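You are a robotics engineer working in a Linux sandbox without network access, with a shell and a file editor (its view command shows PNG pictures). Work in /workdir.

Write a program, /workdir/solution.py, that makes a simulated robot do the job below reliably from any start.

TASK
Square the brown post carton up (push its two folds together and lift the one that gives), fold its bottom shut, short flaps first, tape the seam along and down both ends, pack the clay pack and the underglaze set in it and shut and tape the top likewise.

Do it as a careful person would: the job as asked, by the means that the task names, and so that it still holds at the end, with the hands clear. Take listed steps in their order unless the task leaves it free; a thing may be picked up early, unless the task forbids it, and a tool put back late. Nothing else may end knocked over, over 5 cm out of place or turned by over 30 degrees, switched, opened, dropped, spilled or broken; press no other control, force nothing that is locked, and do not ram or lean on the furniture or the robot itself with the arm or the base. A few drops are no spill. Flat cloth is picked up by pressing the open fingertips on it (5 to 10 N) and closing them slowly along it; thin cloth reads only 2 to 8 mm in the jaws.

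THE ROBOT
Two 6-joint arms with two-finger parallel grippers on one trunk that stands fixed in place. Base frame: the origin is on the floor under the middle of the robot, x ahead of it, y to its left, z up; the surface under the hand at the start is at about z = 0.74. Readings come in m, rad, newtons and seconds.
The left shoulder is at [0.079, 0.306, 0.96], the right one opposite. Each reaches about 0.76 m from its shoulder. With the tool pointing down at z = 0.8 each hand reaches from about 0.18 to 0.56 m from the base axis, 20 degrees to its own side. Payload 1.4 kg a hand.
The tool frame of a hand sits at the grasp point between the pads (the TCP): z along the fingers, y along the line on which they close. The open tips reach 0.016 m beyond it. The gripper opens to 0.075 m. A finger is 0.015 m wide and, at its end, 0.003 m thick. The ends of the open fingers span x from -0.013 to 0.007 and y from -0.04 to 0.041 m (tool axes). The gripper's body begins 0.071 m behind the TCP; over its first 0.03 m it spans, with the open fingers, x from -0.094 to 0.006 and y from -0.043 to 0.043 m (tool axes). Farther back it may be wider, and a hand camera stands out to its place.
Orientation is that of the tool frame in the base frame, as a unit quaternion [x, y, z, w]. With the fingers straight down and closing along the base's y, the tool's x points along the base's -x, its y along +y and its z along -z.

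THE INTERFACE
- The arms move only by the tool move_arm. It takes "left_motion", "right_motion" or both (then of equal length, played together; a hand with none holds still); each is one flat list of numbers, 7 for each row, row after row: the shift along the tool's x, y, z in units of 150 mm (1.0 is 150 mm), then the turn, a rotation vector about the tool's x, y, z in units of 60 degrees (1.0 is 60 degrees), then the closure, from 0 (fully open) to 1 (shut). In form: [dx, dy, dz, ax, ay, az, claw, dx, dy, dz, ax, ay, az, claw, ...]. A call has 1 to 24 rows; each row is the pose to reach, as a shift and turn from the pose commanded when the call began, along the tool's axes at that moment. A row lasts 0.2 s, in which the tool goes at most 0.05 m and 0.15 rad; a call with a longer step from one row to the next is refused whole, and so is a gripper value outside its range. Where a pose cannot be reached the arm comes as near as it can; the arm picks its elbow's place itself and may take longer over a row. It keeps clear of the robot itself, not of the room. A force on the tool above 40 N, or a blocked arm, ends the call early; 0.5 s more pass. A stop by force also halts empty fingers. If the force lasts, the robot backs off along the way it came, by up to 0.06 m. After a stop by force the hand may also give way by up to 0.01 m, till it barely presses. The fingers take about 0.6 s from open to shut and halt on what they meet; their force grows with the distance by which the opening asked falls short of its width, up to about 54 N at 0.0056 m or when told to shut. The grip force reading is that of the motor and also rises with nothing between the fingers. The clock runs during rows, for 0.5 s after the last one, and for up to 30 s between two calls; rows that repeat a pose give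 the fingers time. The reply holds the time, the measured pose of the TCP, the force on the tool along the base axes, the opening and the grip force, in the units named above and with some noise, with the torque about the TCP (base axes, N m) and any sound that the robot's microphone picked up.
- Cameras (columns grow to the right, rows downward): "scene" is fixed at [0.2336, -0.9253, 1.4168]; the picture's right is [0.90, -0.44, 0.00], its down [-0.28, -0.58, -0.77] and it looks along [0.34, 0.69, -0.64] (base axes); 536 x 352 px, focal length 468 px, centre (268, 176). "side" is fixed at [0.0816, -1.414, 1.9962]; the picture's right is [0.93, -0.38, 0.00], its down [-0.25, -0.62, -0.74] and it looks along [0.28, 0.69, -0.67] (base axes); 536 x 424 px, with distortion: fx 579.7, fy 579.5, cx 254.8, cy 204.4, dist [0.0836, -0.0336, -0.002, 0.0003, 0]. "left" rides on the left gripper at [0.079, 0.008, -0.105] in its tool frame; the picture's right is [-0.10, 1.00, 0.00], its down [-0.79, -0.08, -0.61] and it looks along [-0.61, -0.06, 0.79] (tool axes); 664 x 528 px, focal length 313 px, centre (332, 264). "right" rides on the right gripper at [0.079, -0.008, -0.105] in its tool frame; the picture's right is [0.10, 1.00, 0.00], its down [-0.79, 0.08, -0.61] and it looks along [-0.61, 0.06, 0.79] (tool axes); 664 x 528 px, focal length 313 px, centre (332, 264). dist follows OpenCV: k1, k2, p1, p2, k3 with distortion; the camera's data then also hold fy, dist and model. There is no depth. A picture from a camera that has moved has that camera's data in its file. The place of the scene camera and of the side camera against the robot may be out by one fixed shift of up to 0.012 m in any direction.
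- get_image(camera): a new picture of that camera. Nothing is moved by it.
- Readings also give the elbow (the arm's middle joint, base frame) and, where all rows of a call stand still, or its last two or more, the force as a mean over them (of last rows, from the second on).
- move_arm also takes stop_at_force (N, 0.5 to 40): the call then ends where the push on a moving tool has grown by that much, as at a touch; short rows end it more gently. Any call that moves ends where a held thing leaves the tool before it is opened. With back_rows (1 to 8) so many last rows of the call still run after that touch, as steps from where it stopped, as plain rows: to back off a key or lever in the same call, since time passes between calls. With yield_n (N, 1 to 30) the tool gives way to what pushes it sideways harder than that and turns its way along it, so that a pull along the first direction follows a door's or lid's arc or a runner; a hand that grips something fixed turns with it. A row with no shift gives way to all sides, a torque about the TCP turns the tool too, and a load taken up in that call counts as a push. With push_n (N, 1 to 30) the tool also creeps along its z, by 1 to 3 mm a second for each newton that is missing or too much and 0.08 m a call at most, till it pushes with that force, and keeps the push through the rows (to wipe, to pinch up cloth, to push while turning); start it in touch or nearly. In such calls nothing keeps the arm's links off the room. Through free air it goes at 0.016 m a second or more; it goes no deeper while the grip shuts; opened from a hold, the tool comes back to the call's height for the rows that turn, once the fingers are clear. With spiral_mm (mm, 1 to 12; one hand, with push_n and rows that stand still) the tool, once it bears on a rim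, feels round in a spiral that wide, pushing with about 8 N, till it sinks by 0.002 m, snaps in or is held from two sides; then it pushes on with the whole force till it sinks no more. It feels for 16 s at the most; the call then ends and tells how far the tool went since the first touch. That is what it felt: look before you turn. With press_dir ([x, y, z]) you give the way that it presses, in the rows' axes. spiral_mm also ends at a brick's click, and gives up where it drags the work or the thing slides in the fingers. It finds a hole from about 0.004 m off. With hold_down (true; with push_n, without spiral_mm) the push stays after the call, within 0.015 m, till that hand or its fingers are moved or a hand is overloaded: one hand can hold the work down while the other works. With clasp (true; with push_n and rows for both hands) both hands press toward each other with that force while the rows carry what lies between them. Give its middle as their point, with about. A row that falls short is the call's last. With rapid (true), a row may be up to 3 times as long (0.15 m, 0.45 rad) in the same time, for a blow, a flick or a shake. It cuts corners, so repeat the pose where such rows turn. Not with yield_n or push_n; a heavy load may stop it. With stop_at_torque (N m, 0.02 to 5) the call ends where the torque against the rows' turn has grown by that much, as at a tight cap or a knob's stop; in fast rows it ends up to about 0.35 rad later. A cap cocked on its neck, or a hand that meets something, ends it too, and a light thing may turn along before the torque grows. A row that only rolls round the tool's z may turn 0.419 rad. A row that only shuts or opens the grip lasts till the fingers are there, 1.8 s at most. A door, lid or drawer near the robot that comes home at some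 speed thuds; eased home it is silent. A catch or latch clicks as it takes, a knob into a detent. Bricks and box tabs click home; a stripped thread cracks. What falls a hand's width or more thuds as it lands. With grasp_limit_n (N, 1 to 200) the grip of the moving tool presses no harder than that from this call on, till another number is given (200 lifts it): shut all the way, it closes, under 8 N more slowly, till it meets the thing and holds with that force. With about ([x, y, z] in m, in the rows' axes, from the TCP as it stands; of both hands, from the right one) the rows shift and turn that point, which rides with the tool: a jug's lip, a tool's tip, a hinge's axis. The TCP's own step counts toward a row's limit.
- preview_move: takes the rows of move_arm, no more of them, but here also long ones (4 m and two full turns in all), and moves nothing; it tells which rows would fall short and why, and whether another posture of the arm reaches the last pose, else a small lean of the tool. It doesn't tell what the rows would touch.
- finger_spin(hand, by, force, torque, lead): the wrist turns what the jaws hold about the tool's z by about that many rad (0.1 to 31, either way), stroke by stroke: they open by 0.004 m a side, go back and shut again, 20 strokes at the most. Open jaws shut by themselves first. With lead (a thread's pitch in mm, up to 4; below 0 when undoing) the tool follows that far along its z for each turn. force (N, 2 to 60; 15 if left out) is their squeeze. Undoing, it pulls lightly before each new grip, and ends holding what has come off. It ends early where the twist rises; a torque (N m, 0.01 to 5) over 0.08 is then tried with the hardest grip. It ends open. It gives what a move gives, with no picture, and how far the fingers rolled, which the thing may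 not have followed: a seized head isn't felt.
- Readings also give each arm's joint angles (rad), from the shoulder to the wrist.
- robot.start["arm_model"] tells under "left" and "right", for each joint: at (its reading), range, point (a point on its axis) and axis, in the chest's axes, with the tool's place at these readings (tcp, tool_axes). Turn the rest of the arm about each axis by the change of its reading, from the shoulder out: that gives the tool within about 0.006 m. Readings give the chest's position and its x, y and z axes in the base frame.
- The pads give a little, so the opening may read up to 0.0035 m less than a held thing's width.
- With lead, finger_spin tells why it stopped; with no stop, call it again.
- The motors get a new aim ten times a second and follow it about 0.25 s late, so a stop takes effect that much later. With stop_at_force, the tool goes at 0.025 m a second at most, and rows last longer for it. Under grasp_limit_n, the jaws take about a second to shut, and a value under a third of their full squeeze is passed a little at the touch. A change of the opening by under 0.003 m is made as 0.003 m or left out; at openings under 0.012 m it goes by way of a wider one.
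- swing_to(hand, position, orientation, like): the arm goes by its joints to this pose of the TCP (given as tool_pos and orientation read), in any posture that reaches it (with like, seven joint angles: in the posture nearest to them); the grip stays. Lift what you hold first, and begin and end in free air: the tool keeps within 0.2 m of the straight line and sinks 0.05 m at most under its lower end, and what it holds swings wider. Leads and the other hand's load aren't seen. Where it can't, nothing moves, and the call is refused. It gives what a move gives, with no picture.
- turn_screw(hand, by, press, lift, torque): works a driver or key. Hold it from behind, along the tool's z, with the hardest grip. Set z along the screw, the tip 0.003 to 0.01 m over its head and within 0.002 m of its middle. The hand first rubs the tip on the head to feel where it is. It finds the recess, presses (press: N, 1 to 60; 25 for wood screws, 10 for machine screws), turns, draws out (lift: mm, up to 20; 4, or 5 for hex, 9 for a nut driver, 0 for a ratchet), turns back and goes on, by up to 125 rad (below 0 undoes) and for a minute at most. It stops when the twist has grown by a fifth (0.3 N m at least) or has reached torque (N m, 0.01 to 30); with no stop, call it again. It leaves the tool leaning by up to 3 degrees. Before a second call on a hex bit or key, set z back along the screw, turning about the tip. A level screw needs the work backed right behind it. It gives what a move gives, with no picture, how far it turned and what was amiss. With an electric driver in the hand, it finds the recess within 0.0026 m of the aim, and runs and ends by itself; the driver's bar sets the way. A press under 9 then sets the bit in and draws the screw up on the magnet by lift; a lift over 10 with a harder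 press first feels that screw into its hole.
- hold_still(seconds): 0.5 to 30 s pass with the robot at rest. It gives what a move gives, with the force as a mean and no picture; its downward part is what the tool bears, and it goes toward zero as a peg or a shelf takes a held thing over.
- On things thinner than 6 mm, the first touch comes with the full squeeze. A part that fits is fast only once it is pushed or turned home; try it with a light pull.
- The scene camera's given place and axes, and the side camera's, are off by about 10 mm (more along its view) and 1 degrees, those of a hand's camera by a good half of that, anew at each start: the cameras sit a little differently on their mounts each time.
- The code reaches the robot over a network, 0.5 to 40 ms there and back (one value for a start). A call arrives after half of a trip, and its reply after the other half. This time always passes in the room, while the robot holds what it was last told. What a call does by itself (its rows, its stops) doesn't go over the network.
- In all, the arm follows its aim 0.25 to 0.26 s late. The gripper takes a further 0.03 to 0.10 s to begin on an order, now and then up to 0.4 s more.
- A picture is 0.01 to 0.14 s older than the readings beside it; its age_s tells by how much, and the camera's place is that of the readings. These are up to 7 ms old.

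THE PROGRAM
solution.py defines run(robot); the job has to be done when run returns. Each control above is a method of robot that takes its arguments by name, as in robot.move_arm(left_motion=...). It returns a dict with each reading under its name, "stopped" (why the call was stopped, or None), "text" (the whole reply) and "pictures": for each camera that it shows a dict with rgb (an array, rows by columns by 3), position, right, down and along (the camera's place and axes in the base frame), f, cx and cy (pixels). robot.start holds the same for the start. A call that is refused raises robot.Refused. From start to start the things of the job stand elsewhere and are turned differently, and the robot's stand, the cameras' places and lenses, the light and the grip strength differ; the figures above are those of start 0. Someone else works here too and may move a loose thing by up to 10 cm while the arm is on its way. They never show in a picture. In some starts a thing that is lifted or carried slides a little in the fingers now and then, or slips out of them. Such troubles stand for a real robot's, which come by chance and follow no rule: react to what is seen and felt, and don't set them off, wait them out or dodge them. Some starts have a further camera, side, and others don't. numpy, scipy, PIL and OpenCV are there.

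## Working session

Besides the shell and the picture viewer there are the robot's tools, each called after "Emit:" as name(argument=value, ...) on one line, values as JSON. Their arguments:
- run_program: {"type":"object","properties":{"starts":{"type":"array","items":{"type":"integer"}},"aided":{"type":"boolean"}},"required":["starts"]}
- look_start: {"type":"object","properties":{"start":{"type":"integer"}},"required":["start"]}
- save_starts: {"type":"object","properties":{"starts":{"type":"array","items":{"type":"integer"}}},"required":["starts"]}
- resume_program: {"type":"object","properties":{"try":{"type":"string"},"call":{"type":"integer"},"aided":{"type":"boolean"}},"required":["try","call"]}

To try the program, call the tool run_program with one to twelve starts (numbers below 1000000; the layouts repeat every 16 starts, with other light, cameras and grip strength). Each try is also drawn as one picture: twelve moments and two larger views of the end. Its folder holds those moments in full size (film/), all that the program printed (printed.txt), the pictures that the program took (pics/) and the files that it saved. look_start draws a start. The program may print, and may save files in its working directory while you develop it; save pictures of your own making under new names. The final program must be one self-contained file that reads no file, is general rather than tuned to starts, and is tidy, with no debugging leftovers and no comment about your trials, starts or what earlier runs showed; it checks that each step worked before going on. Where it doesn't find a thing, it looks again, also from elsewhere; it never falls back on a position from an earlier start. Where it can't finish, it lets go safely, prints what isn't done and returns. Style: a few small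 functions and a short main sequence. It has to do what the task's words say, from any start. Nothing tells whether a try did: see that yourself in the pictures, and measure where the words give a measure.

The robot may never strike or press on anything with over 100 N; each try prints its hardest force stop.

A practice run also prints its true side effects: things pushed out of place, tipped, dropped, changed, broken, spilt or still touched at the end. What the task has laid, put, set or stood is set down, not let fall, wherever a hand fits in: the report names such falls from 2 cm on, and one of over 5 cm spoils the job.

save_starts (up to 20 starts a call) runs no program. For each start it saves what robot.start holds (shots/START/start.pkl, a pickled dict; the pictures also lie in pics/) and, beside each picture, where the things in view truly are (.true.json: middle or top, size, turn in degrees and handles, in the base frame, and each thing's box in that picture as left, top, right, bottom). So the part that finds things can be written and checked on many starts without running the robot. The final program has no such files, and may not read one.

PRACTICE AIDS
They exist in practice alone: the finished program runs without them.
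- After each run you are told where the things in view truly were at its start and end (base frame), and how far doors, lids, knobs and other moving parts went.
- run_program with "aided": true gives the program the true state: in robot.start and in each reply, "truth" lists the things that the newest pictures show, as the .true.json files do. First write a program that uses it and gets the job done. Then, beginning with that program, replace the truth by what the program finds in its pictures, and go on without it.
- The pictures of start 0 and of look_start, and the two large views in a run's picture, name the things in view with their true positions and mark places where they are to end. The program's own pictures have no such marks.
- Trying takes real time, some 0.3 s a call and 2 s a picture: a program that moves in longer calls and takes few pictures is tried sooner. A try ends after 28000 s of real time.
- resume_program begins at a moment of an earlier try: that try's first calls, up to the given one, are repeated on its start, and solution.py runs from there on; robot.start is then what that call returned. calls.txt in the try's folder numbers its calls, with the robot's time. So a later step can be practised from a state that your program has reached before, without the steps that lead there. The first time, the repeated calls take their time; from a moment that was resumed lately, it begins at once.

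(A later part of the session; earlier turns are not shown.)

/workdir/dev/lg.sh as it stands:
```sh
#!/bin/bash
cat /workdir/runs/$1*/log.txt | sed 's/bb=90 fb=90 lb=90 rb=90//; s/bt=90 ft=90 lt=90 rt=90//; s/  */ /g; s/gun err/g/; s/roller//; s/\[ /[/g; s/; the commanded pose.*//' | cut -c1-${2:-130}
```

```bash
cd /workdir/src; cat p6_square.py p7_fold.py
```

```text
# ---------------------------------------------------------------- making room and squaring up

def flat_spot(bot):
    return level([max(0.47, bot.front + 0.15), max(bot.gun.T[1, 3] + 0.44, -0.025), 0], -np.pi / 2)


def berths(bot):
    """The two places in the table's near left corner where the packs wait, lying crosswise."""
    return [level([bot.front + depth, min(bot.left_edge - 0.065, 0.33), 0], np.pi / 2) for depth in (0.055, 0.15)]


def parked(bot, pack):
    return abs(wrap(heading(pack.T) - np.pi / 2, np.pi)) < rad(15) and any(norm((B - pack.T)[:2, 3]) < 0.025 for B in berths(bot))


def camera_left(pack, place):
    """The place, or the same turned end for end, so that the hand which holds the pack has its camera to the left."""
    return max(place, place @ level(0 * Z, np.pi), key=lambda P: (P @ pack.hand)[1, 0])


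def park(bot, pack):
    """Move a pack to a berth; from out of reach, first draw it nearer."""
    arm, other = bot.left, next(p for p in bot.packs if p is not pack)
    grasp = best_grasp(arm, pack, pack.grasps(8, 15, 25, 35))
    if arm.margin(pack.T @ grasp) < -0.05:
        nearer = 0.11 * unit((arm.base[:3, 3] - pack.T[:3, 3]) * [1, 1, 0])
        return steer(bot, pack.T, moved(pack.T, nearer), {arm: pack.size * Z / 2}, 4.5)
    berth = max(berths(bot), key=lambda B: norm((B - other.T)[:2, 3]))
    pick(arm, pack, grasp)
    carry(arm, camera_left(pack, moved(berth, pack.size * Z / 2)), 0.07)


def make_room(bot):
    """Put the packs aside and slide the flat carton to where both hands reach it."""
    carton, spot = bot.carton, flat_spot(bot)
    for pack in sorted(bot.packs, key=lambda p: -p.T[1, 3]):
        until(bot, lambda: parked(bot, pack), lambda: park(bot, pack), lambda: look(bot, pack),
              f"moving the {pack.name} aside", 5)
    look(bot, carton)
    points = {bot.left: [-0.06, -0.02, 0.007], bot.right: [0.2, -0.02, 0.011]}
    until(bot, lambda: near(carton.frame, spot, 0.025, rad(7)), lambda: steer(bot, carton.frame, spot, points, 5),
          lambda: look(bot, carton), "sliding the carton into reach")


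def lift_fold(bot, furthest, seconds):
    """Hold the left fold's layer down by its flap, lift the right fold and push it toward the left one."""
    left, right, F = bot.left, bot.right, bot.carton.frame

    def holder(v, z):
        return F @ tip([0.02, v, z], [0.1, 0.66, -0.75], -X)

    def lifter(u, z):
        return F @ tip([u, -0.025, z], [-0.55, 0.3, -0.75], -Y)

    def arc(angle):
        return lifter(0.11 + 0.13 * np.cos(angle) + 0.005 * np.sin(angle), 0.003 + 0.125 * np.sin(angle) - 0.01 * np.cos(angle))

    left.claw = right.claw = 1.0
    travel(bot, {left: holder(-0.14, 0.03), right: lifter(0.278, 0.03)}, 0.22)
    rest = touch_down(bot, {left: holder(-0.14, 0), right: lifter(0.278, 0)})
    zl, zr = (put(rest[arm], TIPS)[2] for arm in bot.arms)
    for v in np.linspace(-0.138, -0.118, 5):
        bot.settle({left: holder(v, zl + 0.0045)})
    left.move(holder(-0.118, zl + 0.0015), force=-9 * Z)
    bot.settle({right: lifter(0.275, zr + 0.001)})
    right.move(lifter(0.245, zr + 0.001), step=0.005)
    way = [arc(angle) for angle in np.linspace(rad(10), furthest, 14)]
    right.move(*way, step=0.01)
    see(bot, 'over')
    bot.wait(seconds)
    right.move(*way[:4:-1], lifter(0.28, 0.12), step=0.02)
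    left.move(holder(-0.125, 0.015), holder(-0.18, 0.06), step=0.015)
    bot.move({arm: [raised(arm.T, 0.24)] for arm in bot.arms})


def square_up(bot):
    """Open the carton into a tube. Folded card springs back, so it is bent well past square."""
    carton, furthest = bot.carton, rad(138)

    def bend():
        nonlocal furthest
        if carton.joints[carton.WALL] > rad(60):
            furthest = min(furthest + rad(89) - carton.joints[carton.WALL], rad(155))
        lift_fold(bot, furthest, 20)
        carton.joints[carton.WALL] = rad(85)

    until(bot, lambda: carton.joints[carton.WALL] > rad(86), bend, lambda: look(bot, carton, [0.6]), "squaring the carton up", 6)


# ---------------------------------------------------------------- turning over and folding

def work_spot(bot, y):
    return level([max(0.45, bot.front + 0.1), y + min(bot.left_edge - 0.305, 0), 0], -np.pi / 2)


def tilt(angle):
    """The turn about u that tips a thing away from the robot."""
    return pose(0 * Z, rot(-angle * X))


def lying(carton):
    return abs(carton.T[2, 2]) > 0.5


def pinch(arm, grasp):
    """Take a flap between the fingers."""
    arm.claw = 0.0
    travel(arm.bot, {arm: grasp @ pose(-0.06 * Z)}, 0.3)
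    arm.bot.settle({arm: grasp}, step=0.015)
    arm.grip(1.0)
    see(arm.bot, f'pinch {arm.width}')
    if not 0.0005 < arm.width < 0.007:
        arm.grip(0.0)
        raise Trouble("the flap is not in the fingers")


def lift_by_flap(bot, spot):
    """Pinch a long flap and take the carton to a spot, where it stands with that flap up."""
    arm, carton = bot.right, bot.carton
    upright = inv(carton.frame) @ carton.T
    first, last, rest = rad(18), rad(77), np.pi / 2
    if not lying(carton):
        upright, first = tilt(-rest) @ upright, last
    upright[:3, 3] = 0

    def place(frame, angle):
        return carton.rested(frame @ tilt(angle) @ upright)

    def hand(T, bend=0):
        return T @ inv(upright) @ pose([0.01, -0.1, 0.0765]) @ tilt(bend) @ tip(0 * Z, [-0.57, 0.82, 0], X)

    landed = place(spot, rest)
    pinch(arm, hand(carton.T, first - rest * (first == last)))
    way = [moved(hand(place(blend(carton.frame, spot, part), first + part * (last - first))), 0.01 * Z)
           for part in np.linspace(0, 1, 9)]
    carton.T = landed
    arm.move(*way, step=0.012)
    see(bot, 'hung')
    bot.settle({arm: hand(landed, last - rest)}, step=0.006)
    see(bot, 'down')
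    arm.grip(0.5)
    arm.move(arm.T @ pose(-0.06 * Z), step=0.015)


def stand_up(bot, spot):
    carton, before = bot.carton, bot.carton.T
    until(bot, lambda: not lying(carton) and near(carton.frame, spot, 0.03, rad(8)), lambda: lift_by_flap(bot, spot),
          lambda: look(bot, carton, [0.05], [carton.T, before]), "standing the carton up")


def clasp_over(bot, splay=rad(25)):
    """Clasp the standing carton by its end walls and lay it down with its shut end away from the robot."""
    carton, spot = bot.carton, moved(work_spot(bot, -0.02), 0.025 * X)
    upright = pose(0 * Z, (inv(carton.frame) @ carton.T)[:3, :3])
    grip = inv(upright) @ pose(-0.04 * Y) @ tilt(rad(18))
    way = [carton.rested(blend(carton.frame, spot, min(1, 2 * part)) @ tilt(part * np.pi / 2) @ upright)
           for part in np.linspace(0, 1, 10)]

    def hand(arm, T, gap=0.113):
        return T @ grip @ tip(arm.side * gap * X, [-arm.side * np.cos(splay), np.sin(splay), 0], -Y)

    squeeze = {arm: -8 * arm.side * spot[:3, 0] for arm in bot.arms}
    bot.left.claw = bot.right.claw = 0.3
    travel(bot, {arm: hand(arm, way[0], 0.16) for arm in bot.arms}, 0.26)
    bot.settle({arm: hand(arm, way[0], 0.122) for arm in bot.arms}, step=0.015)
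    bot.move({arm: [hand(arm, way[0])] for arm in bot.arms}, squeeze, step=0.005)
    see(bot, 'clasp')
    carton.T = way[-1]
    bot.move({arm: [hand(arm, moved(T, 0.012 * Z)) for T in way] for arm in bot.arms}, squeeze, step=0.012)
    see(bot, 'turned')
    bot.move({arm: [hand(arm, carton.T)] for arm in bot.arms}, squeeze, step=0.004)
    bot.move({arm: [hand(arm, carton.T, 0.12)] for arm in bot.arms}, step=0.004)
    bot.move({arm: [hand(arm, moved(carton.T, up * Z), 0.17) for up in (0, 0.15)] for arm in bot.arms}, step=0.02)


def lay_down(bot):
    carton, before = bot.carton, bot.carton.T
    until(bot, lambda: lying(carton), lambda: clasp_over(bot), lambda: look(bot, carton, (), [carton.T, before]),
          "laying the carton down")


def fold_short(bot):
    """Fold both short flaps in, and press them far into the carton so that they stay."""
    F = bot.carton.lid

    def hands(*points):
        return {arm: [F @ tip([arm.side * (0.11 - inward), 0, up], [-arm.side * np.cos(pitch), 0, -np.sin(pitch)], -Z)
                      for inward, up, pitch in points] for arm in bot.arms}

    arc = [(0.06 * np.sin(a) - 0.008 * np.cos(a), 0.003 + 0.06 * np.cos(a) + 0.008 * np.sin(a), rad(38) + 0.2 * a)
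           for a in rad(np.arange(-30, 91, 15))]
    plunge = (0.04, -0.045, rad(68)), (0.035, -0.068, rad(68))
    bot.left.claw = bot.right.claw = 0.2
    travel(bot, {arm: T for arm, (T,) in hands((-0.06, 0.06, rad(35))).items()}, F[2, 3] + 0.12)
    bot.move(hands(*arc), step=0.012)
    see(bot, 'short 90')
    bot.move(hands(*plunge), step=0.012)
    see(bot, 'short in')
    bot.wait(20)
    bot.move(hands(plunge[0], (0.04, 0.04, rad(68)), (-0.03, 0.13, rad(50))), step=0.02)
    bot.carton.joints[bot.carton.upper[1::2]] = rad(88)


def fold_long(bot):
    """Bend the far long flap in by a pinch; while that hand holds the carton, push the near one in."""
    left, right, carton = bot.left, bot.right, bot.carton
    F, push, brace = moved(work_spot(bot, -0.02), carton.lid[2, 3] * Z), 3 * X, -8 * Z
    start = carton.joints[carton.long_flaps[1]]

    def holder(part):
        hinge = blend(carton.lid, F, min(1, 2 * part)) @ pose([0, 0.0755, 0.002]) @ tilt(-start - part * (rad(78) - start))
        return hinge @ tip([0.082, 0, 0.04], [-0.9, 0, -0.42], Z)

    def pusher(angle, gap=0):
        out = 0.078 - 0.057 * np.sin(angle) + (0.005 + gap) * np.cos(angle)
        return F @ tip([0, -out, 0.007 + 0.057 * np.cos(angle) + gap * np.sin(angle)], [0.7, 0.38, -0.75], -Z)

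    pinch(right, holder(0))
    right.move(holder(0.25), holder(0.5), force=-2 * Z, step=0.01)
    right.move(holder(0.75), holder(1), force=brace, step=0.01)
    see(bot, 'far')
    left.claw = 1.0
    travel(bot, {left: pusher(0, 0.025)}, F[2, 3] + 0.13)
    for angle in rad(np.minimum(np.arange(0, 111, 10), 94)):
        bot.move({left: [pusher(angle)], right: [holder(1)]}, {left: push, right: brace - push * [1, 1, 0]}, step=0.012)
        push, brace = push + 0.7 * left.spring(pusher(angle)), brace + 0.3 * right.spring(holder(1)) * [1, 1, 0]
        push *= min(1, 13 / norm(push))
    see(bot, f'near {push.round()} {brace.round()}')
    bot.wait(15)
    left.move(pusher(rad(60)), pusher(rad(30), 0.01), moved(pusher(rad(30), 0.02), 0.08 * Z), step=0.012)
    right.move(holder(0.6), step=0.01)
    right.grip(0.6)
    right.move(right.T @ pose(-0.06 * Z), step=0.015)
    lift_off(bot, [right])
    carton.T = F @ inv(carton.lid) @ carton.T
    carton.joints[carton.long_flaps] = rad(46)


def bends(flaps):
    """How unsure the carton's joints are when these flaps have been moved."""
    spread = np.r_[0.05, np.zeros(8)]
    spread[flaps] = 0.4
    return spread


def shut_flaps(bot):
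    carton = bot.carton
    short, long = carton.upper[1::2], carton.long_flaps
    until(bot, lambda: carton.joints[short].min() > rad(70), lambda: fold_short(bot),
          lambda: look(bot, carton, bends(short)), "folding the short flaps")
    ck(bot, 'short')
    until(bot, lambda: carton.joints[long].min() > rad(36), lambda: fold_long(bot),
          lambda: look(bot, carton, bends(long)), "folding the long flaps")
```

```bash
cd /workdir/src; cat p8_tape.py p4_find.py; cat dbg.py xa.py
```

```text
# ---------------------------------------------------------------- taping

def across_handle(roll, lean, way, x=-0.085, depth=0.015):
    """A tool pose across the gun's handle, in the gun's frame."""
    return pose([x, -0.0165, 0], rot(roll * X)) @ tip(-depth * Z, [np.sin(lean), 0, -np.cos(lean)], way * X)


def shift_gun(bot, goal):
    """Take the gun as near to a pose as the wrist allows. If it is not lying on its side plate, roll it that way."""
    arm, gun, yaws = bot.right, bot.gun, range(0, 360, 10)
    grasps = [across_handle(roll, lean, way) for roll in rad([0, 90, 180, 270]) for lean in rad([0, 20, 35] + [55] * int(gun.T[2, 0] < -0.5)) for way in (1, -1)]
    if gun.flat:
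        places = [goal @ level(0 * Z, rad(yaw)) for yaw in yaws]
    else:
        lies = gun.lain(-90, -48, yaws) + gun.lain(180, 0, [55]) if gun.T[2, 2] < -0.7 else gun.lain(25 * np.sign(gun.T[2, 1]), 0, yaws)
        places = [moved(T, bench(bot)[:3, 3] * [1, 1, 0] + [0.03, 0.04, 0]) for T in lies]

    def ease(choice):
        G, P = choice
        fitting = -0.1 * norm(between(goal, P)) if gun.flat else 0.2 * (P @ G)[:2, 2] @ [0.8, 0.6]
        return 2 * min(arm.margin(gun.T @ G), 0.05) + min(arm.margin(P @ G), 0.08) - 0.1 * (gun.T @ G)[2, 2] + fitting

    grasp, place = max(((G, P) for G in grasps if (gun.T @ G)[2, 2] < -0.6 for P in places), key=ease)
    pick(arm, gun, grasp)
    carry(arm, place, *((0.07, 0.0) if gun.flat else (0.28, 0.33)))
    gun.sure = place[2, 2] > 0.99


def bench(bot):
    """Where the gun lies between two strips."""
    return level([max(0.47, bot.front + 0.14), max(bot.gun.home[1, 3] - 0.05, -0.48), 0.029], rad(45))


def lay_gun(bot, goal):
    gun = bot.gun
    look(bot, gun)
    until(bot, lambda: near(gun.T, goal, 0.03, rad(14)), lambda: shift_gun(bot, goal), lambda: look(bot, gun),
          "laying the tape gun in its place", 8)


def tidy_gun(bot):
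    lay_gun(bot, bot.gun.home)


def hold_seam(bot):
    """Press both long flaps down near their left end."""
    left, carton, F = bot.left, bot.carton, bot.carton.lid
    angles = np.minimum(carton.joints[carton.long_flaps], np.pi / 2)
    slit, spring = 0.038 * np.diff(np.sin(angles))[0], np.cos(angles.mean()) * Z

    def over(height):
        return F @ tip([-0.068, -slit * min(height / 0.05, 1), height], [0.82, 0, -0.57], -Z)

    left.claw = 0.0
    travel(bot, {left: over(0.1)}, F[2, 3] + 0.12)
    bot.settle({left: over(0.08)})
    left.move(over(0.04), force=-5.5 * spring, step=0.01)
    left.claw = 0.3
    left.move(over(0.01), over(0.002), force=-18 * spring, step=0.01)
    left.move(over(0.002), force=-13 * Z)
    see(bot, 'held')
    _, aside, up = put(inv(F) @ left.T, TIPS)
    if abs(aside) > 0.02 or up > 0.019:
        raise Trouble("the long flaps did not go down")


def roll_tape(bot):
    """Roll tape up the right end wall and along the seam to beyond its middle, and tear it off."""
    (left, arm), gun, F = bot.arms, bot.gun, bot.carton.lid
    hold, low = left.T, -0.048 if bot.carton.top_up else -0.06

    def roller(u, up, lean):
        R = rot(-rad(lean) * Y) @ np.column_stack([-Z, X, -Y])
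        return F @ pose([u, 0, up], R) @ pose(-gun.ROLLER) @ gun.hand

    def roll(push, *points):
        """Move the roller while it pushes with a force that the left hand takes up; give where it has got to."""
        forces = {arm: F[:3, :3] @ push, left: F[:3, :3] @ [-0.7 * push[0], 0, -13]}
        bot.move({arm: [roller(*p) for p in points], left: [hold] * len(points)}, forces, step=0.008)
        rep(bot, f'{np.round(push, 1)} {np.round(points[-1][:2], 3)}')
        return put(inv(F) @ arm.T @ inv(gun.hand), gun.ROLLER)

    aside, lift = roller(0.22, 0.07 - F[2, 3], -10), 0.3
    bot.swing({arm: arm.reach(aside)})
    bot.settle({arm: roller(0.15, low, -10)})
    roll([0, 0, 0], (0.128, low, -10))
    wall = roll([-4, 0, 0], (0.12, low, -10))[0]
    for up in -0.035, -0.022, -0.015:
        lift += 50 * (up - roll([-4, 0, lift], (wall, up, -4))[2])
    roll([-1, 0, 0], (wall + 0.006, 0.0, 0), (wall - 0.006, 0.013, 3))
    roll([-1, 0, -5], (wall - 0.008, 0.0115, 6))
    roll([-1, 0, -5], (0.06, 0.0115, 16), (-0.008, 0.0115, 13))
    roll([0, 0, 0], (-0.012, 0.06, 12), (0, 0.13, 10))
    arm.move(roller(0.22, 0.08, 0), aside)


def lay_strip(bot):
    arm, gun, carton = bot.right, bot.gun, bot.carton
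    shut_flaps(bot)
    lay_gun(bot, bench(bot))
    hold_seam(bot)
    pick(arm, gun, across_handle(0, rad(20), 1, -0.0645, 0.02))
    arm.move(raised(arm.T, 0.09))
    roll_tape(bot)
    carton.joints[carton.upper] = np.pi / 2
    carry(arm, gun.T, 0.09)
    bot.left.move(moved(bot.left.T, 0.03 * Z), moved(bot.left.T, 0.12 * Z), step=0.015)


def taped(carton, end):
    """Whether the last pictures show tape on the seam from past its middle to an end, and down that end."""
    def strip(points, facing):
        across = put(carton.lid, np.array([[[u, v, up] for v in (-0.05, -0.008, 0.008, 0.05)] for u, up in points]))
        yellows = [sample(view.tone[..., 0], view.project(across)) for view in carton.views
                   if put(inv(carton.lid), view.C[:3, 3]) @ facing > points[0] @ facing[::2] + 0.02]
        return np.any([y[:, 1:3].min(1) - y[:, ::3].mean(1) > 0.12 for y in yellows], 0).mean() > 0.8

    return (strip([[end * u, 0] for u in np.arange(0, 0.1, 0.01)], Z)
            and strip([[end * 0.113, -down] for down in np.arange(0.01, 0.041, 0.005)], end * X))


def turn_round(bot, spot):
    """Slide the carton half a turn round, by fingertips on two corners of its upper face."""
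    carton = bot.carton
    goal = spot if heading(carton.T) > 0 else spot @ level(0 * Z, np.pi)
    foot = lambda: level(carton.lid[:3, 3] * [1, 1, 0], heading(carton.T))

    def stroke():
        rest = wrap(heading(goal) - heading(carton.T) - 2) + 2
        start, end = foot(), level(spot[:3, 3], heading(carton.T) + min(rest, rad(95)))
        corners = [np.array([u, v, 0]) for u in (-0.092, 0.092) for v in (-0.057, 0.057)]
        corner = max(corners, key=lambda p: put(blend(start, end, 0.5), p)[1])
        steer(bot, start, end, {arm: -arm.side * corner + carton.lid[2, 3] * Z for arm in bot.arms}, 6 if carton.top_up else 4)
        carton.T = end @ inv(start) @ carton.T

    until(bot, lambda: near(foot(), goal, 0.025, rad(9)), stroke, lambda: look(bot, carton), "turning the carton round", 6)


def tape_seam(bot):
    """Tape from the right end to past the middle, turn the carton round, and do the same again."""
    carton = bot.carton

    def check():
        look(bot, carton, bends(carton.long_flaps))

    for _ in range(4):
        until(bot, lambda: taped(carton, 1), lambda: lay_strip(bot), check, "taping", 6)
        ck(bot, f'strip{int(carton.T[2, 1] > 0)}{_}')
        if taped(carton, -1):
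            return
        turn_round(bot, work_spot(bot, -0.02))
    raise Trouble("the tape does not reach both ends")


def find_table(bot, views):
    """Learn the table's grey in each camera, and where its edges are."""
    for arm in bot.arms:
        spots = [(view, view.project(GRID[60:110:2, 60:280:2])) for view in views if view.arm is arm]
        colours = np.vstack([sample(view.rgb, at)[sample(view.free, at) > 0] for view, at in spots])
        arm.grey = np.median(colours[colours[:, 2] > 0.85 * colours[:, 0]], 0)
    top = (share(views, [view.mask(GREY) for view in views], GRID) > 0.6).astype(np.uint8)
    _, parts, sizes, _ = cv2.connectedComponentsWithStats(cv2.morphologyEx(top, cv2.MORPH_OPEN, np.ones((3, 3))))
    top = parts == 1 + sizes[1:, -1].argmax()
    bot.front = GRID[top.sum(1) > 50, 0, 0].min()
    x, y, _ = GRID.transpose(2, 0, 1)
    ys = y[0, (top & (x < bot.front + 0.25)).sum(0) > 12]
    bot.left_edge = ys.max()
    bot.table = (x > bot.front) & (x < bot.front + 0.4) & (y > ys.min() - 0.05) & (y < ys.max())


def find(bot, thing, views, guesses, spread=(0.04, 0.04, 0, 0, 0, 0.6)):
    """Search the whole table for a thing that lies like one of the guesses."""
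    found, before = [], (thing.T, thing.joints)
    for thing.T in guesses:
        thing.seek(views, bot.table)
        if thing.fit(views, spread):
            found.append((thing.filled + thing.sharp, thing.T, thing.joints))
        thing.T, thing.joints = before
    if not found:
        raise Trouble(f"the {thing.name} was not found")
    thing.adopt(*max(found, key=lambda fit: fit[0])[1:])


def tie_arms(bot, views, calibration):
    """Bring both arms to agree on where the things lie: first on the carton, which each finds for itself."""
    marks = []
    for arm in bot.arms:
        carton, own = Carton(), [view for view in views if view.arm is arm]
        find(bot, carton, own, [carton.T], [0.03, 0.03, 0.02, 0.03, 0.03, 0.8])
        marks.append(Marks(bot.carton, own, carton.T, carton.joints, 3))
    bot.carton.T = level([*carton.T[:2, 3], bot.carton.T[2, 3]], heading(carton.T))
    for widths in [100, 30], [10, 3, 1]:
        calibration.refine([bot.carton], marks, widths)
    for thing in bot.things[1:]:
        find(bot, thing, views, [level(thing.T[:3, 3], yaw) for yaw in rad([0, 30, 120, 240])])
    for reach in 5, 3:
        marks = [Marks(thing, views, thing.T, thing.joints, reach) for thing in bot.things]
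        calibration.refine(bot.things, marks, [reach / 4] * 4)


def get_bearings(bot):
    bot.carton, bot.gun = Carton(), Gun()
    bot.packs = [Pack("clay pack", [0.1, 0.052, 0.034], GREEN, 3), Pack("underglaze set", [0.12, 0.045, 0.036], PURPLE, 1.5)]
    bot.things = [bot.carton, bot.gun, *bot.packs]
    views = survey(bot)
    calibration = Calibration(bot, views)
    find_table(bot, views)
    tie_arms(bot, views, calibration)
    find_table(bot, views)
    bot.gun.home = bot.gun.T


EYES = (0.28, 0.25, 0.31), (0.42, 0.3, 0.33), (0.24, 0.15, 0.36)


def gaze(arm, target, eye):
    """The joint angles from which the hand's camera sees the target, from high up on its own side."""
    eye = np.array([eye[0], -arm.side * np.clip(eye[1] - arm.side * target[1], 0.15, 0.5), eye[2]])
    way = unit(target - eye)
    return arm.reach(tip(eye, way + 0.2 * unit(np.cross(way, np.cross(way, Z))), -Z))


def look(bot, thing, bends=(), guesses=()):
    """Find a thing anew, first where it should be, then on the whole table; bends tell how unsure its joints are."""
    thing.views, guesses, middle = [], guesses or [thing.T], thing.middle
    arms = [arm for arm in bot.arms if -arm.side * middle[1] > -0.1 - 2 * thing.radius]

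    def glance(arms, target, eye):
        for arm in arms:
            arm.claw = 0.0
        with suppress(Trouble):
            bot.swing({arm: gaze(arm, target, eye) for arm in arms})
        thing.views += [View(arm) for arm in arms]

    def search():
        find(bot, thing, thing.views, thing.rests() or guesses, [0.04, 0.04, 0, 0, 0, 0.6, *bends])

    for eye in EYES:
        glance(arms, middle, eye)
        for thing.T in guesses:
            if thing.sure and thing.fit(thing.views, [0.02, 0.02, 0, 0, 0, 0.3, *bends]):
                return
    with suppress(Trouble):
        return search()
    for y, eye in zip((0.25, 0, -0.25), EYES):
        glance(bot.arms, np.array([bot.front + 0.2, y, 0]), eye)
    search()


# ======== dev layer
import os, pickle, base64, time, zlib
np.set_printoptions(precision=4, suppress=True, linewidth=200)
class Proxy:
    def __init__(s, robot, n): s._r, s.n, s.start, s.Refused, s.t, s.last = robot, n, robot.start, robot.Refused, 0, robot.start
    def __getattr__(s, k):
        f = getattr(s._r, k)
        def g(*a, **kw):
            s.n += 1
            r = f(*a, **kw); s.t = r.get('time', s.t); s.seen = r
            if k != 'get_image': s.last = r
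            for l in r.get('text', '').split('\n'):
                if k != 'get_image' and not l.startswith(('time', 'stops so', 'left_', 'right_', 'chest', 'left joints', 'right joints')): print('NOTE', s.n, l[:200])
            return r
        return g
def begin(robot):
    if RESUME is None: return Bot(Proxy(robot, 0))
    d = pickle.loads(zlib.decompress(base64.b64decode(RESUME))); b = Bot.__new__(Bot); b.robot = Proxy(robot, d['n']); b.__dict__.update(d['bot'])
    b.arms = b.left, b.right = Arm.__new__(Arm), Arm.__new__(Arm); b.things = []
    for c, v in d['things']:
        t = globals()[c]; t = t.__new__(t); t.__dict__.update(v); t.views = []; t.__dict__.setdefault('home', t.T); b.things.append(t)
    b.carton, b.gun, *b.packs = b.things
    for a, s in zip(b.arms, d['arms']): a.__dict__.update(s); a.bot = b; a.low, a.high = LOW + np.maximum(a.zero, 0), HIGH + np.minimum(a.zero, 0); a.holds = None if s['holds'] is None else b.things[s['holds']]
    return b
def ck(b, name):
    plain = {k: v for k, v in b.__dict__.items() if k not in ('robot', 'arms', 'left', 'right', 'things', 'carton', 'gun', 'packs')}
    arms = [dict({k: v for k, v in a.__dict__.items() if k != 'bot'}, holds=None if a.holds is None else b.things.index(a.holds)) for a in b.arms]
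    if os.path.exists(f'ck_{name}.pkl'): name += f'_{b.robot.n}'
    open(f'ck_{name}.pkl', 'wb').write(zlib.compress(pickle.dumps(dict(n=b.robot.n, bot=plain, things=[(type(t).__name__, {k: v for k, v in t.__dict__.items() if k != 'views'}) for t in b.things], arms=arms))))
    print('CK', name, b.robot.n, 't', round(b.robot.t))
def tr(r): return {t['name'].replace('brown post carton ', ''): t for t in r.get('truth', [])}
def truth(b, cams=('scene',)):
    out = {}
    for c in cams: out.update(tr(b.robot.get_image(camera=c)))
    return out
def show(t, tag=''):
    s = str(tag) + ' '
    for n, v in sorted(t.items(), key=lambda k: k[0].split()[::-1]):
        if 'now' in v and ('flap' in n and abs(v['now']) > 3 or n == 'left wall'): s += ''.join(w[0] for w in n.split())[:2] + '=%.0f ' % v['now']
    for n in ('brown post carton',):
        if n in t: v = t[n]; s += f"| {v['centre']} y{v['yaw']:.0f} t{v['tilt']} "
    g = t.get('red tape gun')
    print(s, *([g['centre'], g['yaw'], g.get('tilt')] if g and GUNLOG else []))
GUNLOG = False
def st(b, tag='', end='\n'):
    r = b.robot.last
    print(tag, *[f"{a.name[0].upper()} {(put(a.T, TIPS) * 1000).round().astype(int)} F{np.array(r[a.name + '_contact_force']).round().astype(int)}" for a in b.arms], end=end)
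_reach = Arm.reach
LEAN = {}
def _logreach(s, T):
    q = _reach(s, T)
    if s.margin(T) < 0:
        d = between(T @ pose(TIPS), s.place(q) @ pose(TIPS)); k = (s.name, getattr(s.bot.robot, 'n', 0))
        LEAN[k] = max(LEAN.get(k, (0,)), (round(float(np.degrees(norm(d[3:]))), 1), round(float(norm(d[:3]) * 1000), 1), T[:3, 3].round(2).tolist(), np.degrees(s.angles(T)).round().tolist()))
    return q
Arm.reach = _logreach
_send = Bot.send
def _logsend(s, orders, **kw):
    for k, v in LEAN.items():
        if v[0] > float(os.environ.get("LEANMIN", 8)) and v[2][2] < 0.2 or v[1] > 4: print('LEAN', k, v)
    LEAN.clear(); return _send(s, orders, **kw)
Bot.send = _logsend
def dumpviews(views, name, extra=None):
    pickle.dump(([dict(hand=v.arm.name, read=v.read, png=cv2.imencode('.png', v.rgb)[1], C=v.C, f=v.f, centre=v.centre) for v in views], extra), open(name + '.pkl', 'wb'))
VIEWS = []
_vinit = View.__init__
def _loginit(s, arm):
    _vinit(s, arm); s.truth = tr(getattr(arm.bot.robot, 'seen', {})); TRUTH.update(s.truth); s.n = getattr(arm.bot.robot, 'n', 0); VIEWS.append(s)
View.__init__ = _loginit
TRUTH = {}
NAMES = {'carton': 'brown post carton', 'tape gun': 'red tape gun'}
_fit = Thing.fit
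FITS = []; QUIET = False; SEARCH = False
_find = find
def find(bot, thing, views, *a):
    global QUIET
    QUIET = True; n = len(FITS)
    try: _find(bot, thing, views, *a)
    finally: QUIET = False; del FITS[n + (len(views) < 12):]
    t = {}
    for v in views: t.update(v.truth)
    g = t.get(NAMES.get(thing.name, thing.name), {})
    print('found', len(views), thing.name, (thing.T[:3, 3] * 1000).round(), 'y', np.degrees(heading(thing.T)).round(), 'up', thing.T[2, :3].round(2), 'true', g.get('centre'), g.get('yaw'), g.get('tilt'))
def _f(s, views, *a, **k):
    before = (s.T.copy(), s.joints.copy()); r = _fit(s, views, *a, **k); t = {}
    for v in views: t.update(v.truth)
    g = t.get(NAMES.get(s.name, s.name), {}); p = put(s.T, -0.0765 * Z) if s.name == 'carton' else s.T[:3, 3]
    if QUIET: FITS.append((s.name, [v.n for v in views], before, (s.T, s.joints), a, t))
    elif r or not SEARCH:
        print(f"fit {views[-1].n} {s.name[:6]} {int(r)} f{s.filled:.2f} s{s.sharp:.2f} {(s.T[:3, 3] * 1000).round().astype(int)} y{np.degrees(heading(s.T)):.0f}", *(['err', ((p + 0.74 * Z - g['centre']) * 1000).round().astype(int), 'y', g['yaw']] if g else []), np.degrees(s.joints).round().astype(int) if len(s.joints) else '')
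        if s.name == 'carton': show(t, '    true')
        FITS.append((s.name, [v.n for v in views], before, (s.T, s.joints), a, t))
    return r
Thing.fit = _f
def dump():
    keep = {n for f in FITS for n in f[1]}
    pickle.dump(({v.n: dict(hand=v.arm.name, read=v.read, png=cv2.imencode('.png', v.rgb)[1], C=v.C, f=v.f, centre=v.centre, grey=getattr(v.arm, 'grey', None), free=cv2.imencode('.png', v.free)[1], truth=v.truth) for v in VIEWS if v.n in keep or hasattr(v, 'keep')}, FITS), open('views.pkl', 'wb'))
def steps(b, *fs):
    try:
        for f in fs:
            f(b); ck(b, f.__name__ + '2' * int(f in (shut_flaps, tape_seam) and b.carton.T[2, 1] > 0))
    except Trouble as e: print('FAILED', f.__name__, e)
    finally: dump()
def see(b, tag='', cams=('scene',)): st(b, tag, ' '); t = truth(b, cams); show(t); return t
DEV = False
def rep(b, tag):
    g = b.gun; P = b.right.T @ inv(g.hand); t = truth(b); r = b.robot.last; c = t.get('red tape gun', {}).get('centre')
    print(tag, 'roller', (put(inv(b.carton.lid) @ P, g.ROLLER) * 1000).round().astype(int), 'F', np.round(r['right_contact_force']), 'L', (put(b.left.T, TIPS) * 1000).round().astype(int), np.round(r['left_contact_force']).astype(int), 'gun err', ((P[:3, 3] + 0.74 * Z - c) * 1000).round() if c else None, end=' '); show(t)
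import builtins
def print(*a, **k):
    with open('log.txt', 'a') as f: builtins.print(*a, file=f, **k)
    s = ' '.join(map(str, a))
    if s.startswith(('FAILED', 'Stopped', 'END')) or len(a) == 1 and ': ' in s and not s.startswith('NOTE'): builtins.print(s[:150])
def run(robot):
    b = begin(robot); steps(b, *[s for _, s in STEPS][FIRST:])
    with suppress(Trouble): b.swing({arm: HOME for arm in b.arms})
    print('END', b.robot.n, round(b.robot.t))
FIRST = 0
```

```bash
cd /workdir/src; cat p3_vision.py
```

```text
# ---------------------------------------------------------------- fitting shapes to pictures

GRID = np.stack(np.meshgrid(np.arange(0.15, 0.85, 0.004), np.arange(-0.9, 0.6, 0.004), [0], indexing="ij"), -1)[:, :, 0]


def sample(image, at, mode=cv2.INTER_LINEAR):
    return cv2.remap(image, at.astype(np.float32), None, mode)


def share(views, masks, points):
    """For each point, the share of the pictures that have it in their mask."""
    hits = seen = 0.0
    for view, mask in zip(views, masks):
        at = view.project(points)
        hits, seen = hits + sample(mask & view.free, at, cv2.INTER_NEAREST), seen + sample(view.free, at, cv2.INTER_NEAREST)
    return hits / np.maximum(seen, min(len(views), 2))


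def block(low, high):
    """The six faces of a box."""
    corners = np.array([[(low, high)[i >> k & 1][k] for k in range(3)] for i in range(8)], float)
    return corners[[[0, 2, 3, 1], [4, 5, 7, 6], [0, 1, 5, 4], [2, 6, 7, 3], [0, 4, 6, 2], [1, 3, 7, 5]]]


def sides(faces):
    return np.stack([faces, np.roll(faces, -1, 1)], 2).reshape(-1, 2, 3)


def hidden(points, faces, eye):
    """Which points lie behind one of the faces."""
    a, b = faces[:, 1] - faces[:, 0], faces[:, 3] - faces[:, 0]
    M = inv(np.stack([a, b, np.cross(a, b)], 2))
    start, way = np.einsum("fij,fj->fi", M, eye - faces[:, 0]), np.einsum("fij,pj->pfi", M, points - eye)
    t = -start[:, 2] / (way[..., 2] + 1e-12)
    inside = (abs(start[:, :2] + t[..., None] * way[..., :2] - 0.5) < 0.5).all(2)
    return (inside & (t > 0) & (t < 1 - 0.002 / norm(points - eye, axis=1)[:, None])).any(1)


def nearest_edges(view, points, along, reach):
    """Where the picture has an edge across from each point, its normal, its weight, and whether it is in view."""
    at = view.project(points)
    way = unit(view.project(points + 0.01 * along) - at + 1e-9)
    normal, s = way[:, ::-1] * [1, -1], np.arange(-reach - 1.5, reach + 2)
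    line = at[:, None] + s[:, None] * normal[:, None]
    step = norm(np.diff(sum(sample(view.tone, line + k * way[:, None]) for k in (-2, 0, 2)) / 3, axis=1), axis=2)
    a, b, c, s = step[:, :-2], step[:, 1:-1], step[:, 2:], s[2:-1] - 0.5
    peak = (b >= a) & (b >= c)
    best = np.arange(len(at)), (peak * np.minimum(b, 0.12) * np.exp(-(s / reach)**2)).argmax(1)
    shift = (s + np.clip(0.5 * (a - c) / np.minimum(a - 2 * b + c, -1e-6), -0.5, 0.5))[best]
    in_view = sample(view.free, line, cv2.INTER_NEAREST).min(1)
    return at + shift[:, None] * normal, normal, in_view * (peak * np.clip(b / 0.04 - 0.25, 0, 1))[best], in_view


class Marks:
    """Points on a thing's edges, each paired with the nearest edge in the pictures."""

    def __init__(self, thing, views, T, joints, reach):
        ends, faces = put(T, thing.edges(joints)), put(T, thing.faces(joints))
        counts = np.maximum(norm(ends[:, 1] - ends[:, 0], axis=1) / 0.006, 1).astype(int)
        self.thing, self.views, self.edge = thing, views, np.repeat(np.arange(len(counts)), counts)
        self.part = np.concatenate([(np.arange(n) + 0.5) / n for n in counts])[:, None]
        points, along = self.points(T, joints), (ends[:, 1] - ends[:, 0])[self.edge]
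        self.shown = [~hidden(points, faces, view.C[:3, 3]) for view in views]
        self.at, self.normals, self.weights, self.in_view = map(np.concatenate, zip(*(
            nearest_edges(view, points[k], along[k], reach) for view, k in zip(views, self.shown))))

    def points(self, T, joints):
        a, b = put(T, self.thing.edges(joints))[self.edge].swapaxes(0, 1)
        return a + self.part * (b - a)

    def misses(self, T, joints):
        points = self.points(T, joints)
        at = np.vstack([view.project(points[k]) for view, k in zip(self.views, self.shown)])
        return ((at - self.at) * self.normals).sum(1)


class Thing:
    """A thing with a pose T, the angles of its joints, and a body of four-sided faces."""
    joints, least_fill, least_sharp, sure = np.zeros(0), 0.4, 0.35, True

    @property
    def middle(self):
        return put(self.T, self.painted(self.joints)).mean((0, 1))

    def painted(self, joints):
        """The faces that have the thing's colour."""
        return self.faces(joints)

    def rests(self):
        """The ways in which the thing may lie after a fall."""
        return []

    def adopt(self, T, joints):
        self.T, self.joints, self.sure = T, joints, True

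    def rested(self, T):
        """The pose let down onto the table."""
        return moved(T, -put(T, self.faces(self.joints))[..., 2].min() * Z)

    def edges(self, joints):
        return sides(self.faces(joints))

    def changed(self, x):
        """The pose and the joints after a shift, a turn about the middle and a change of the joints."""
        return pose(self.T[:3, 3] + x[:3], rot(x[3:6]) @ self.T[:3, :3]), self.joints + x[6:]

    def mask(self, view):
        return cv2.morphologyEx(view.mask(self.colour), cv2.MORPH_CLOSE, np.ones((9, 9)))

    def cover(self, x, views, masks):
        """How many pixels of the silhouettes have the thing's colour, and how many there are."""
        T, joints = self.changed(x)
        faces, hits, area = put(T, self.painted(joints)), 0, 1
        for view, (mask, free) in zip(views, masks):
            inside = np.zeros_like(mask)
            for face in ((view.project(faces) - 1) / 3 * 16).astype(np.int32):
                cv2.fillConvexPoly(inside, face, 1, shift=4)
            hits, area = hits + cv2.countNonZero(inside & mask), area + cv2.countNonZero(inside & free)
        return hits, area

    def overlap(self, views, masks, spread):
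        """The change that lays the silhouettes best on the thing's colour."""
        def score(x):
            hits, area = self.cover(x, views, masks)
            return hits - 0.6 * self.least_fill * area - 3 * norm(x / (spread + 1e-9))**2

        rng, x = np.random.default_rng(0), 0 * spread
        best = score(x)
        for size in np.geomspace(1, 0.02, 200 * np.count_nonzero(spread)):
            trial = x + size * spread * rng.normal(size=len(x)) * (rng.random(len(x)) < 0.5)
            if (better := score(trial)) > best:
                x, best = trial, better
        return x

    def snap(self, views, start, spread):
        """The change that lays the edges best on those of the pictures, and the share that then fit."""
        def misses(x):
            return marks.misses(*self.changed(start + x * spread))

        x = 0 * start
        for reach in (8, 5, 3, 2):
            marks = Marks(self, views, *self.changed(start + x * spread), reach)
            x = solve(misses, x, 0.1 * marks.weights, [reach / 4] * 4)
        return start + x * spread, marks.weights @ (abs(misses(x)) < 1.5) / (marks.in_view.sum() + 20)

    def fit(self, views, spread=(0.02, 0.02, 0, 0, 0, 0.3)):
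        """Fit the thing to the pictures near where it is thought to be; tell whether it is there."""
        spread = np.pad(spread, (0, 6 + len(self.joints) - len(spread)))
        few, fits = views[::len(views) // 12 | 1], []
        masks = [((self.mask(view) & view.free)[1::3, 1::3], view.free[1::3, 1::3]) for view in few]
        for start in 0 * spread, self.overlap(few, masks, spread):
            x, sharp = self.snap(views, start, spread / 3)
            fits.append((np.divide(*self.cover(x, few, masks)), sharp, x))
        self.filled, self.sharp, x = max(fits, key=lambda fit: fit[0] + fit[1])
        if self.filled < self.least_fill or self.sharp < self.least_sharp:
            return False
        self.T, self.joints = self.changed(x)
        return True

    def seek(self, views, table):
        """Put the thing where the pictures show most of its colour on the table."""
        votes = share(views, [self.mask(view) for view in views], GRID + self.middle * Z) * table
        votes = cv2.GaussianBlur(votes, (0, 0), self.radius / 0.004)
        self.T = moved(self.T, GRID.reshape(-1, 3)[votes.argmax()] - self.middle * [1, 1, 0])


class Pack(Thing):
    radius, squeeze = 0.02, 25

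    def __init__(self, name, size, colour, weight):
        self.name, self.size, self.colour, self.weight = name, np.array(size), colour, weight
        self.T = pose(size[2] / 2 * Z)

    def adopt(self, T, joints):
        """A pack on its side counts as a narrower and taller one."""
        if T[2, 2] < 0.5:
            self.size = self.size[[0, 2, 1]]
        super().adopt(level(T[:3, 3], heading(T)), joints)

    def faces(self, joints):
        return block(-self.size / 2, self.size / 2)

    def rests(self):
        return [self.rested(level(0 * Z, yaw) @ pose(0 * Z, rot(roll * X))) for roll in rad([0, 90]) for yaw in rad([0, 60, 120])]

    def mask(self, view):
        mask = cv2.morphologyEx(view.mask(self.colour), cv2.MORPH_OPEN, np.ones((3, 3)))
        label = view.mask(WHITE) & cv2.dilate(mask, np.ones((25, 25)))
        mask = cv2.morphologyEx(mask | label, cv2.MORPH_CLOSE, np.ones((19, 19)))
        for patch in cv2.findContours(mask, cv2.RETR_EXTERNAL, cv2.CHAIN_APPROX_SIMPLE)[0]:
            cv2.fillConvexPoly(mask, cv2.convexHull(patch), 1)
        return mask

    def grasps(self, *tilts):
        """Tool poses across the pack, in its frame, that lean so many degrees toward the camera."""
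        return [level(0 * Z, turn) @ tip([shift, 0, self.size[2] / 2 - 0.024], rot(-rad(tilt) * Y) @ -Z, -X)
                for turn in (0, np.pi) for tilt in tilts for shift in (0, -0.015, 0.015)]


def ring(radius, z):
    """Points round the tape gun's axle."""
    return np.array([[0.035, 0.0085, z] + radius * rot(turn * Z) @ X for turn in rad(np.arange(0, 360, 18))])


def disc(points):
    return points.reshape(4, -1, 3).swapaxes(0, 1)


class Gun(Thing):
    """The tape gun: x runs from the red handle to the roller, z along the axle from the side plate to the red hub."""
    name, colour, radius, weight, squeeze = "tape gun", RED, 0.04, 4.1, 200
    least_fill, least_sharp, size = 0.65, 0.45, np.array([0.123, 0.022, 0.035])
    ROLLER, HANDLE = np.array([0.1415, -0.0505, 0]), block([-0.155, -0.027, -0.016], [-0.032, -0.006, 0.016])
    PLATE = np.array([[[-0.039, 0.02, -0.029], [0.067, 0.021, -0.029], [0.15, -0.058, -0.029], [-0.039, -0.037, -0.029]]])
    HUB, RIMS = ring(0.037, 0.027), np.array([ring(0.0545, 0.025), ring(0.0545, -0.025)])
    BODY = np.vstack([HANDLE, PLATE, *map(disc, RIMS), np.hstack([sides(RIMS[:1]), sides(RIMS[1:])[:, ::-1]])])
    EDGES = np.vstack([sides(faces) for faces in (HANDLE, PLATE, RIMS, HUB[None])])

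    def __init__(self):
        self.T = pose(0.029 * Z)

    @property
    def flat(self):
        return self.T[2, 2] > 0.7

    def faces(self, joints):
        return self.BODY

    def edges(self, joints):
        return self.EDGES

    def painted(self, joints):
        return np.vstack([self.HANDLE, disc(self.HUB)]) if self.flat else self.HANDLE

    def lain(self, roll, slope, yaws):
        """Poses on the table, rolled about the handle and with the roller sloping up."""
        return [self.rested(pose(0 * Z, rot(rad(yaw) * Z) @ rot(-rad(slope) * Y) @ rot(rad(roll) * X))) for yaw in yaws]

    def rests(self):
        return [T for lie in ((0, 0), (180, 0), (90, 7), (-90, 21), (-90, -48)) for T in self.lain(*lie, range(0, 360, 45))]


class Carton(Thing):
    """The carton: x along the seam, y along the tube, z across it.

    Its joints are the angle between two walls, the four bottom flaps (toward -y) and the four top flaps.
    Of each four, the first and third are the long ones.
    """
    name, colour, radius, least_fill, least_sharp = "carton", CARD, 0.08, 0.88, 0.25
    WALL, BOTTOM, TOP = 0, np.arange(1, 5), np.arange(5, 9)

    def __init__(self):
        self.T, self.joints = level(0.078 * Z, -np.pi / 2), np.r_[rad(2), np.zeros(8)]

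    @property
    def frame(self):
        """The frame of u, v and up, on the table under the carton."""
        return level(self.T[:3, 3] * [1, 1, 0], wrap(heading(self.T) + np.pi / 2, np.pi) - np.pi / 2)

    @property
    def lid(self):
        """The same axes, in the middle of the standing carton's upper face."""
        return level(put(self.T, 0.075 * np.cos(self.joints[0]) * X) + 0.0535 * Z, heading(self.frame))

    @property
    def top_up(self):
        return self.T[2, 1] > 0

    @property
    def upper(self):
        """The joints of the flaps that point up."""
        return self.TOP if self.top_up else self.BOTTOM

    @property
    def long_flaps(self):
        """Of these, the near and the far long one."""
        return self.upper[[0, 2] if self.T[0, 2] > 0 else [2, 0]]

    def faces(self, joints):
        slant = np.cos(joints[0]) * X + np.sin(joints[0]) * Z
        ways = np.array([X, slant, -X, -slant])[:, None]
        out = ways[..., ::-1] * [1, 0, -1]
        corners = np.cumsum([[-0.11, 0, -0.075], 0.22 * X, 0.15 * slant, -0.22 * X, -0.15 * slant], 0)
        lines = np.stack([corners[:-1], corners[1:]], 1) + 0.003 * out + 0.0015 * ways * [[-1], [1]]
        half = np.array([0.0505, 0.047, 0.0505, 0.047])[:, None, None] * Y
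        faces = [np.hstack([lines - half, (lines + half)[:, ::-1]])]
        for end, angles in ((-1, joints[self.BOTTOM]), (1, joints[self.TOP])):
            cos, sin = np.cos(angles)[:, None, None], np.sin(angles)[:, None, None]
            hinge = lines + end * half + 0.003 * (ways * [[1], [-1]] + (cos - 1) * out + sin * end * Y)
            faces.append(np.hstack([hinge, (hinge + 0.0762 * (cos * end * Y - sin * out))[:, ::-1]]))
        return np.vstack(faces)
```

```bash
cd /workdir; dev/lg.sh 072_start0 150 | sed -n '/CK tape_seam/,$p' | head -50; echo; dev/lg.sh 072_start0 150 | sed -n '1,30p'
```

```text
CK tape_seam 500 t 773
clasp L [419 73 127] F[0 10 0] R [403 -155 128] F[-2 -10 2] lw=90 | [0.53, -0.054, 0.867] y85 t90 
turned L [490 52 184] F[-2 7 8] R [480 -165 134] F[2 -7 0] lw=90 
fit 520 carton 0 f0.94 s0.24 [479 -57 78] y90 err [-28 -1 -124] y 88.0 [89 90 90 88 90 0 0 0 0]
 true lw=90 | [0.507, -0.056, 0.866] y88 t90 
fit 520 carton 1 f0.97 s0.56 [433 -53 127] y88 err [2 0 1] y 88.0 [89 90 90 88 90 0 0 0 0]
 true lw=90 | [0.507, -0.056, 0.866] y88 t90 
clasp L [395 62 126] F[-1 11 3] R [386 -166 127] F[-2 -10 2] lw=90 | [0.511, -0.058, 0.866] y88 t90 
turned L [490 52 184] F[-3 8 6] R [479 -166 135] F[-4 -4 1] lw=90 | [0.515, -0.055, 0.866] y89 t87 
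fit 540 carton 0 f0.93 s0.23 [479 -57 78] y90 err [-34 -2 -124] y 85.0 [89 90 90 88 90 0 0 0 0]
 true lw=90 | [0.513, -0.055, 0.866] y85 t90 
fit 540 carton 1 f0.96 s0.52 [439 -47 127] y85 err [2 2 1] y 85.0 [89 90 90 88 90 0 0 0 0]
 true lw=90 | [0.513, -0.055, 0.866] y85 t90 
clasp L [407 70 125] F[0 10 0] R [384 -156 127] F[-1 -11 2] lw=90 | [0.515, -0.057, 0.866] y84 t90 
turned L [489 49 188] F[-2 5 8] R [478 -164 133] F[-2 -5 1] lw=90 
fit 560 carton 1 f0.90 s0.27 [480 -63 78] y90 err [-19 -27 -124] y 93.0 [89 90 90 88 90 0 0 0 0]
 true lw=90 | [0.499, -0.036, 0.866] y93 t90 
LEAN ('right', 562) (8.2, 0.2, [0.32, -0.12, 0.17], [50.0, -1.0, 178.0, -72.0, 104.0, -76.0])
pinch 0.0 L [279 194 311] F[0 1 0] R [384 -72 168] F[0 0 1] lw=90 | [0.539, -0.02, 0.866] y95 t90 
standing the carton up: the flap is not in the fingers
fit 577 carton 1 f0.94 s0.25 [514 -22 78] y94 err [-25 -2 -124] y 95.0 [91 90 90 88 90 0 0 0 0]
 true lw=90 | [0.539, -0.02, 0.866] y95 t90 
pinch 0.0 L [280 188 307] F[0 1 1] R [418 -34 170] F[0 0 0] lw=90 
standing the carton up: the flap is not in the fingers
fit 594 carton 1 f0.95 s0.35 [560 -4 78] y95 [91 90 90 88 90 0 0 0 0]
 true lw=90 
pinch 0.0 L [278 226 311] F[0 0 1] R [463 -20 161] F[1 0 1] lw=90 
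standing the carton up: the flap is not in the fingers
fit 611 carton 1 f0.94 s0.33 [598 10 78] y94 [90 90 90 88 90 0 0 0 0]
 true lw=90 
pinch 0.0 L [278 244 310] F[-1 2 1] R [501 -6 167] F[1 0 1] lw=90 
standing the carton up: the flap is not in the fingers
fit 628 carton 1 f0.93 s0.31 [635 20 78] y92 [91 90 90 88 90 0 0 0 0]
 true bb=90 lb=90 rb=90 lw=90 
FAILED turn_over standing the carton up did not work
END 629 1002

found 12 carton [498. -203. 75.] y -57.0 up [-0.01 -0. 1. ] true [0.484, -0.213, 0.742] -57.0 0
found 12 carton [483. -217. 80.] y -58.0 up [-0.01 -0.01 1. ] true [0.484, -0.213, 0.742] -57.0 0
found 24 tape gun [536. -612. 29.] y 10.0 up [0. 0. 1.] true [0.53, -0.615, 0.769] 9.0 0
found 24 clay pack [520. 15. 17.] y 62.0 up [0. 0. 1.] true [0.518, 0.013, 0.757] 63.0 0
found 24 underglaze set [682. -11. 18.] y 25.0 up [0. 0. 1.] true [0.677, -0.013, 0.758] 25.0 0
CK get_bearings 36 t 39
fit 50 clay p 1 f0.90 s0.67 [472 47 17] y64 err [5 2 0] y 65.0 
fit 55 clay p 1 f0.99 s0.74 [469 47 16] y64 err [2 2 -1] y 65.0 
fit 79 clay p 1 f0.82 s0.77 [405 205 17] y-89 err [4 2 0] y -90.0 
LEAN ('left', 80) (20.0, 0.6, [0.67, -0.01, 0.13], [26.0, 77.0, 14.0, 57.0, 90.0, 0.0])
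LEAN ('left', 82) (18.3, 0.6, [0.67, -0.01, 0.08], [26.0, 82.0, 14.0, 52.0, 90.0, 0.0])
LEAN ('left', 83) (17.9, 0.6, [0.67, -0.01, 0.06], [26.0, 84.0, 14.0, 50.0, 90.0, 0.0])
LEAN ('left', 84) (17.9, 0.6, [0.67, -0.01, 0.06], [26.0, 84.0, 14.0, 50.0, 90.0, 0.0])
LEAN ('left', 85) (17.9, 0.6, [0.67, -0.01, 0.06], [26.0, 84.0, 14.0, 50.0, 90.0, 0.0])
LEAN ('left', 86) (17.9, 0.6, [0.67, -0.01, 0.06], [26.0, 84.0, 14.0, 50.0, 90.0, 0.0])
LEAN ('left', 87) (17.8, 0.6, [0.67, -0.01, 0.04], [26.0, 86.0, 14.0, 49.0, 90.0, 0.0])
LEAN ('left', 88) (17.8, 0.6, [0.67, -0.01, 0.05], [26.0, 85.0, 14.0, 49.0, 90.0, 0.0])
LEAN ('left', 89) (14.1, 0.5, [0.66, -0.0, 0.05], [26.0, 85.0, 14.0, 50.0, 90.0, 0.0])
fit 97 underg 1 f0.95 s0.58 [619 37 18] y35 err [10 3 -4] y 31.0 
fit 114 underg 1 f0.88 s0.44 [532 74 18] y34 err [9 0 -4] y 31.0 
fit 118 underg 1 f0.86 s0.42 [536 77 18] y31 err [13 3 -4] y 31.0 
moving the underglaze set aside: the underglaze set is not in the fingers
found 6 underglaze set [529. 73. 22.] y 31.0 up [0. 0. 1.] true [0.525, 0.07, 0.762] 30.0 90
fit 143 underg 1 f1.00 s0.81 [527 71 25] y30 err [2 1 3] y 30.0 
fit 168 underg 1 f0.94 s0.61 [504 203 22] y-87 err [5 2 0] y -90.0 
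fit 170 carton 1 f0.94 s0.59 [489 -211 78] y-57 err [5 2 0] y -57.0 [2 0 0 0 0 0 0 0 0]
 true | [0.484, -0.213, 0.742] y-57 t0 
fit 187 carton 1 f0.94 s0.62 [506 -50 78] y-88 err [7 1 0] y -88.0 [2 0 0 0 0 0 0 0 0]
 true lw=2 | [0.499, -0.051, 0.742] y-88 t0 
fit 204 carton 1 f0.95 s0.53 [508 -35 78] y-89 err [5 2 0] y -89.0 [2 0 0 0 0 0 0 0 0]
```

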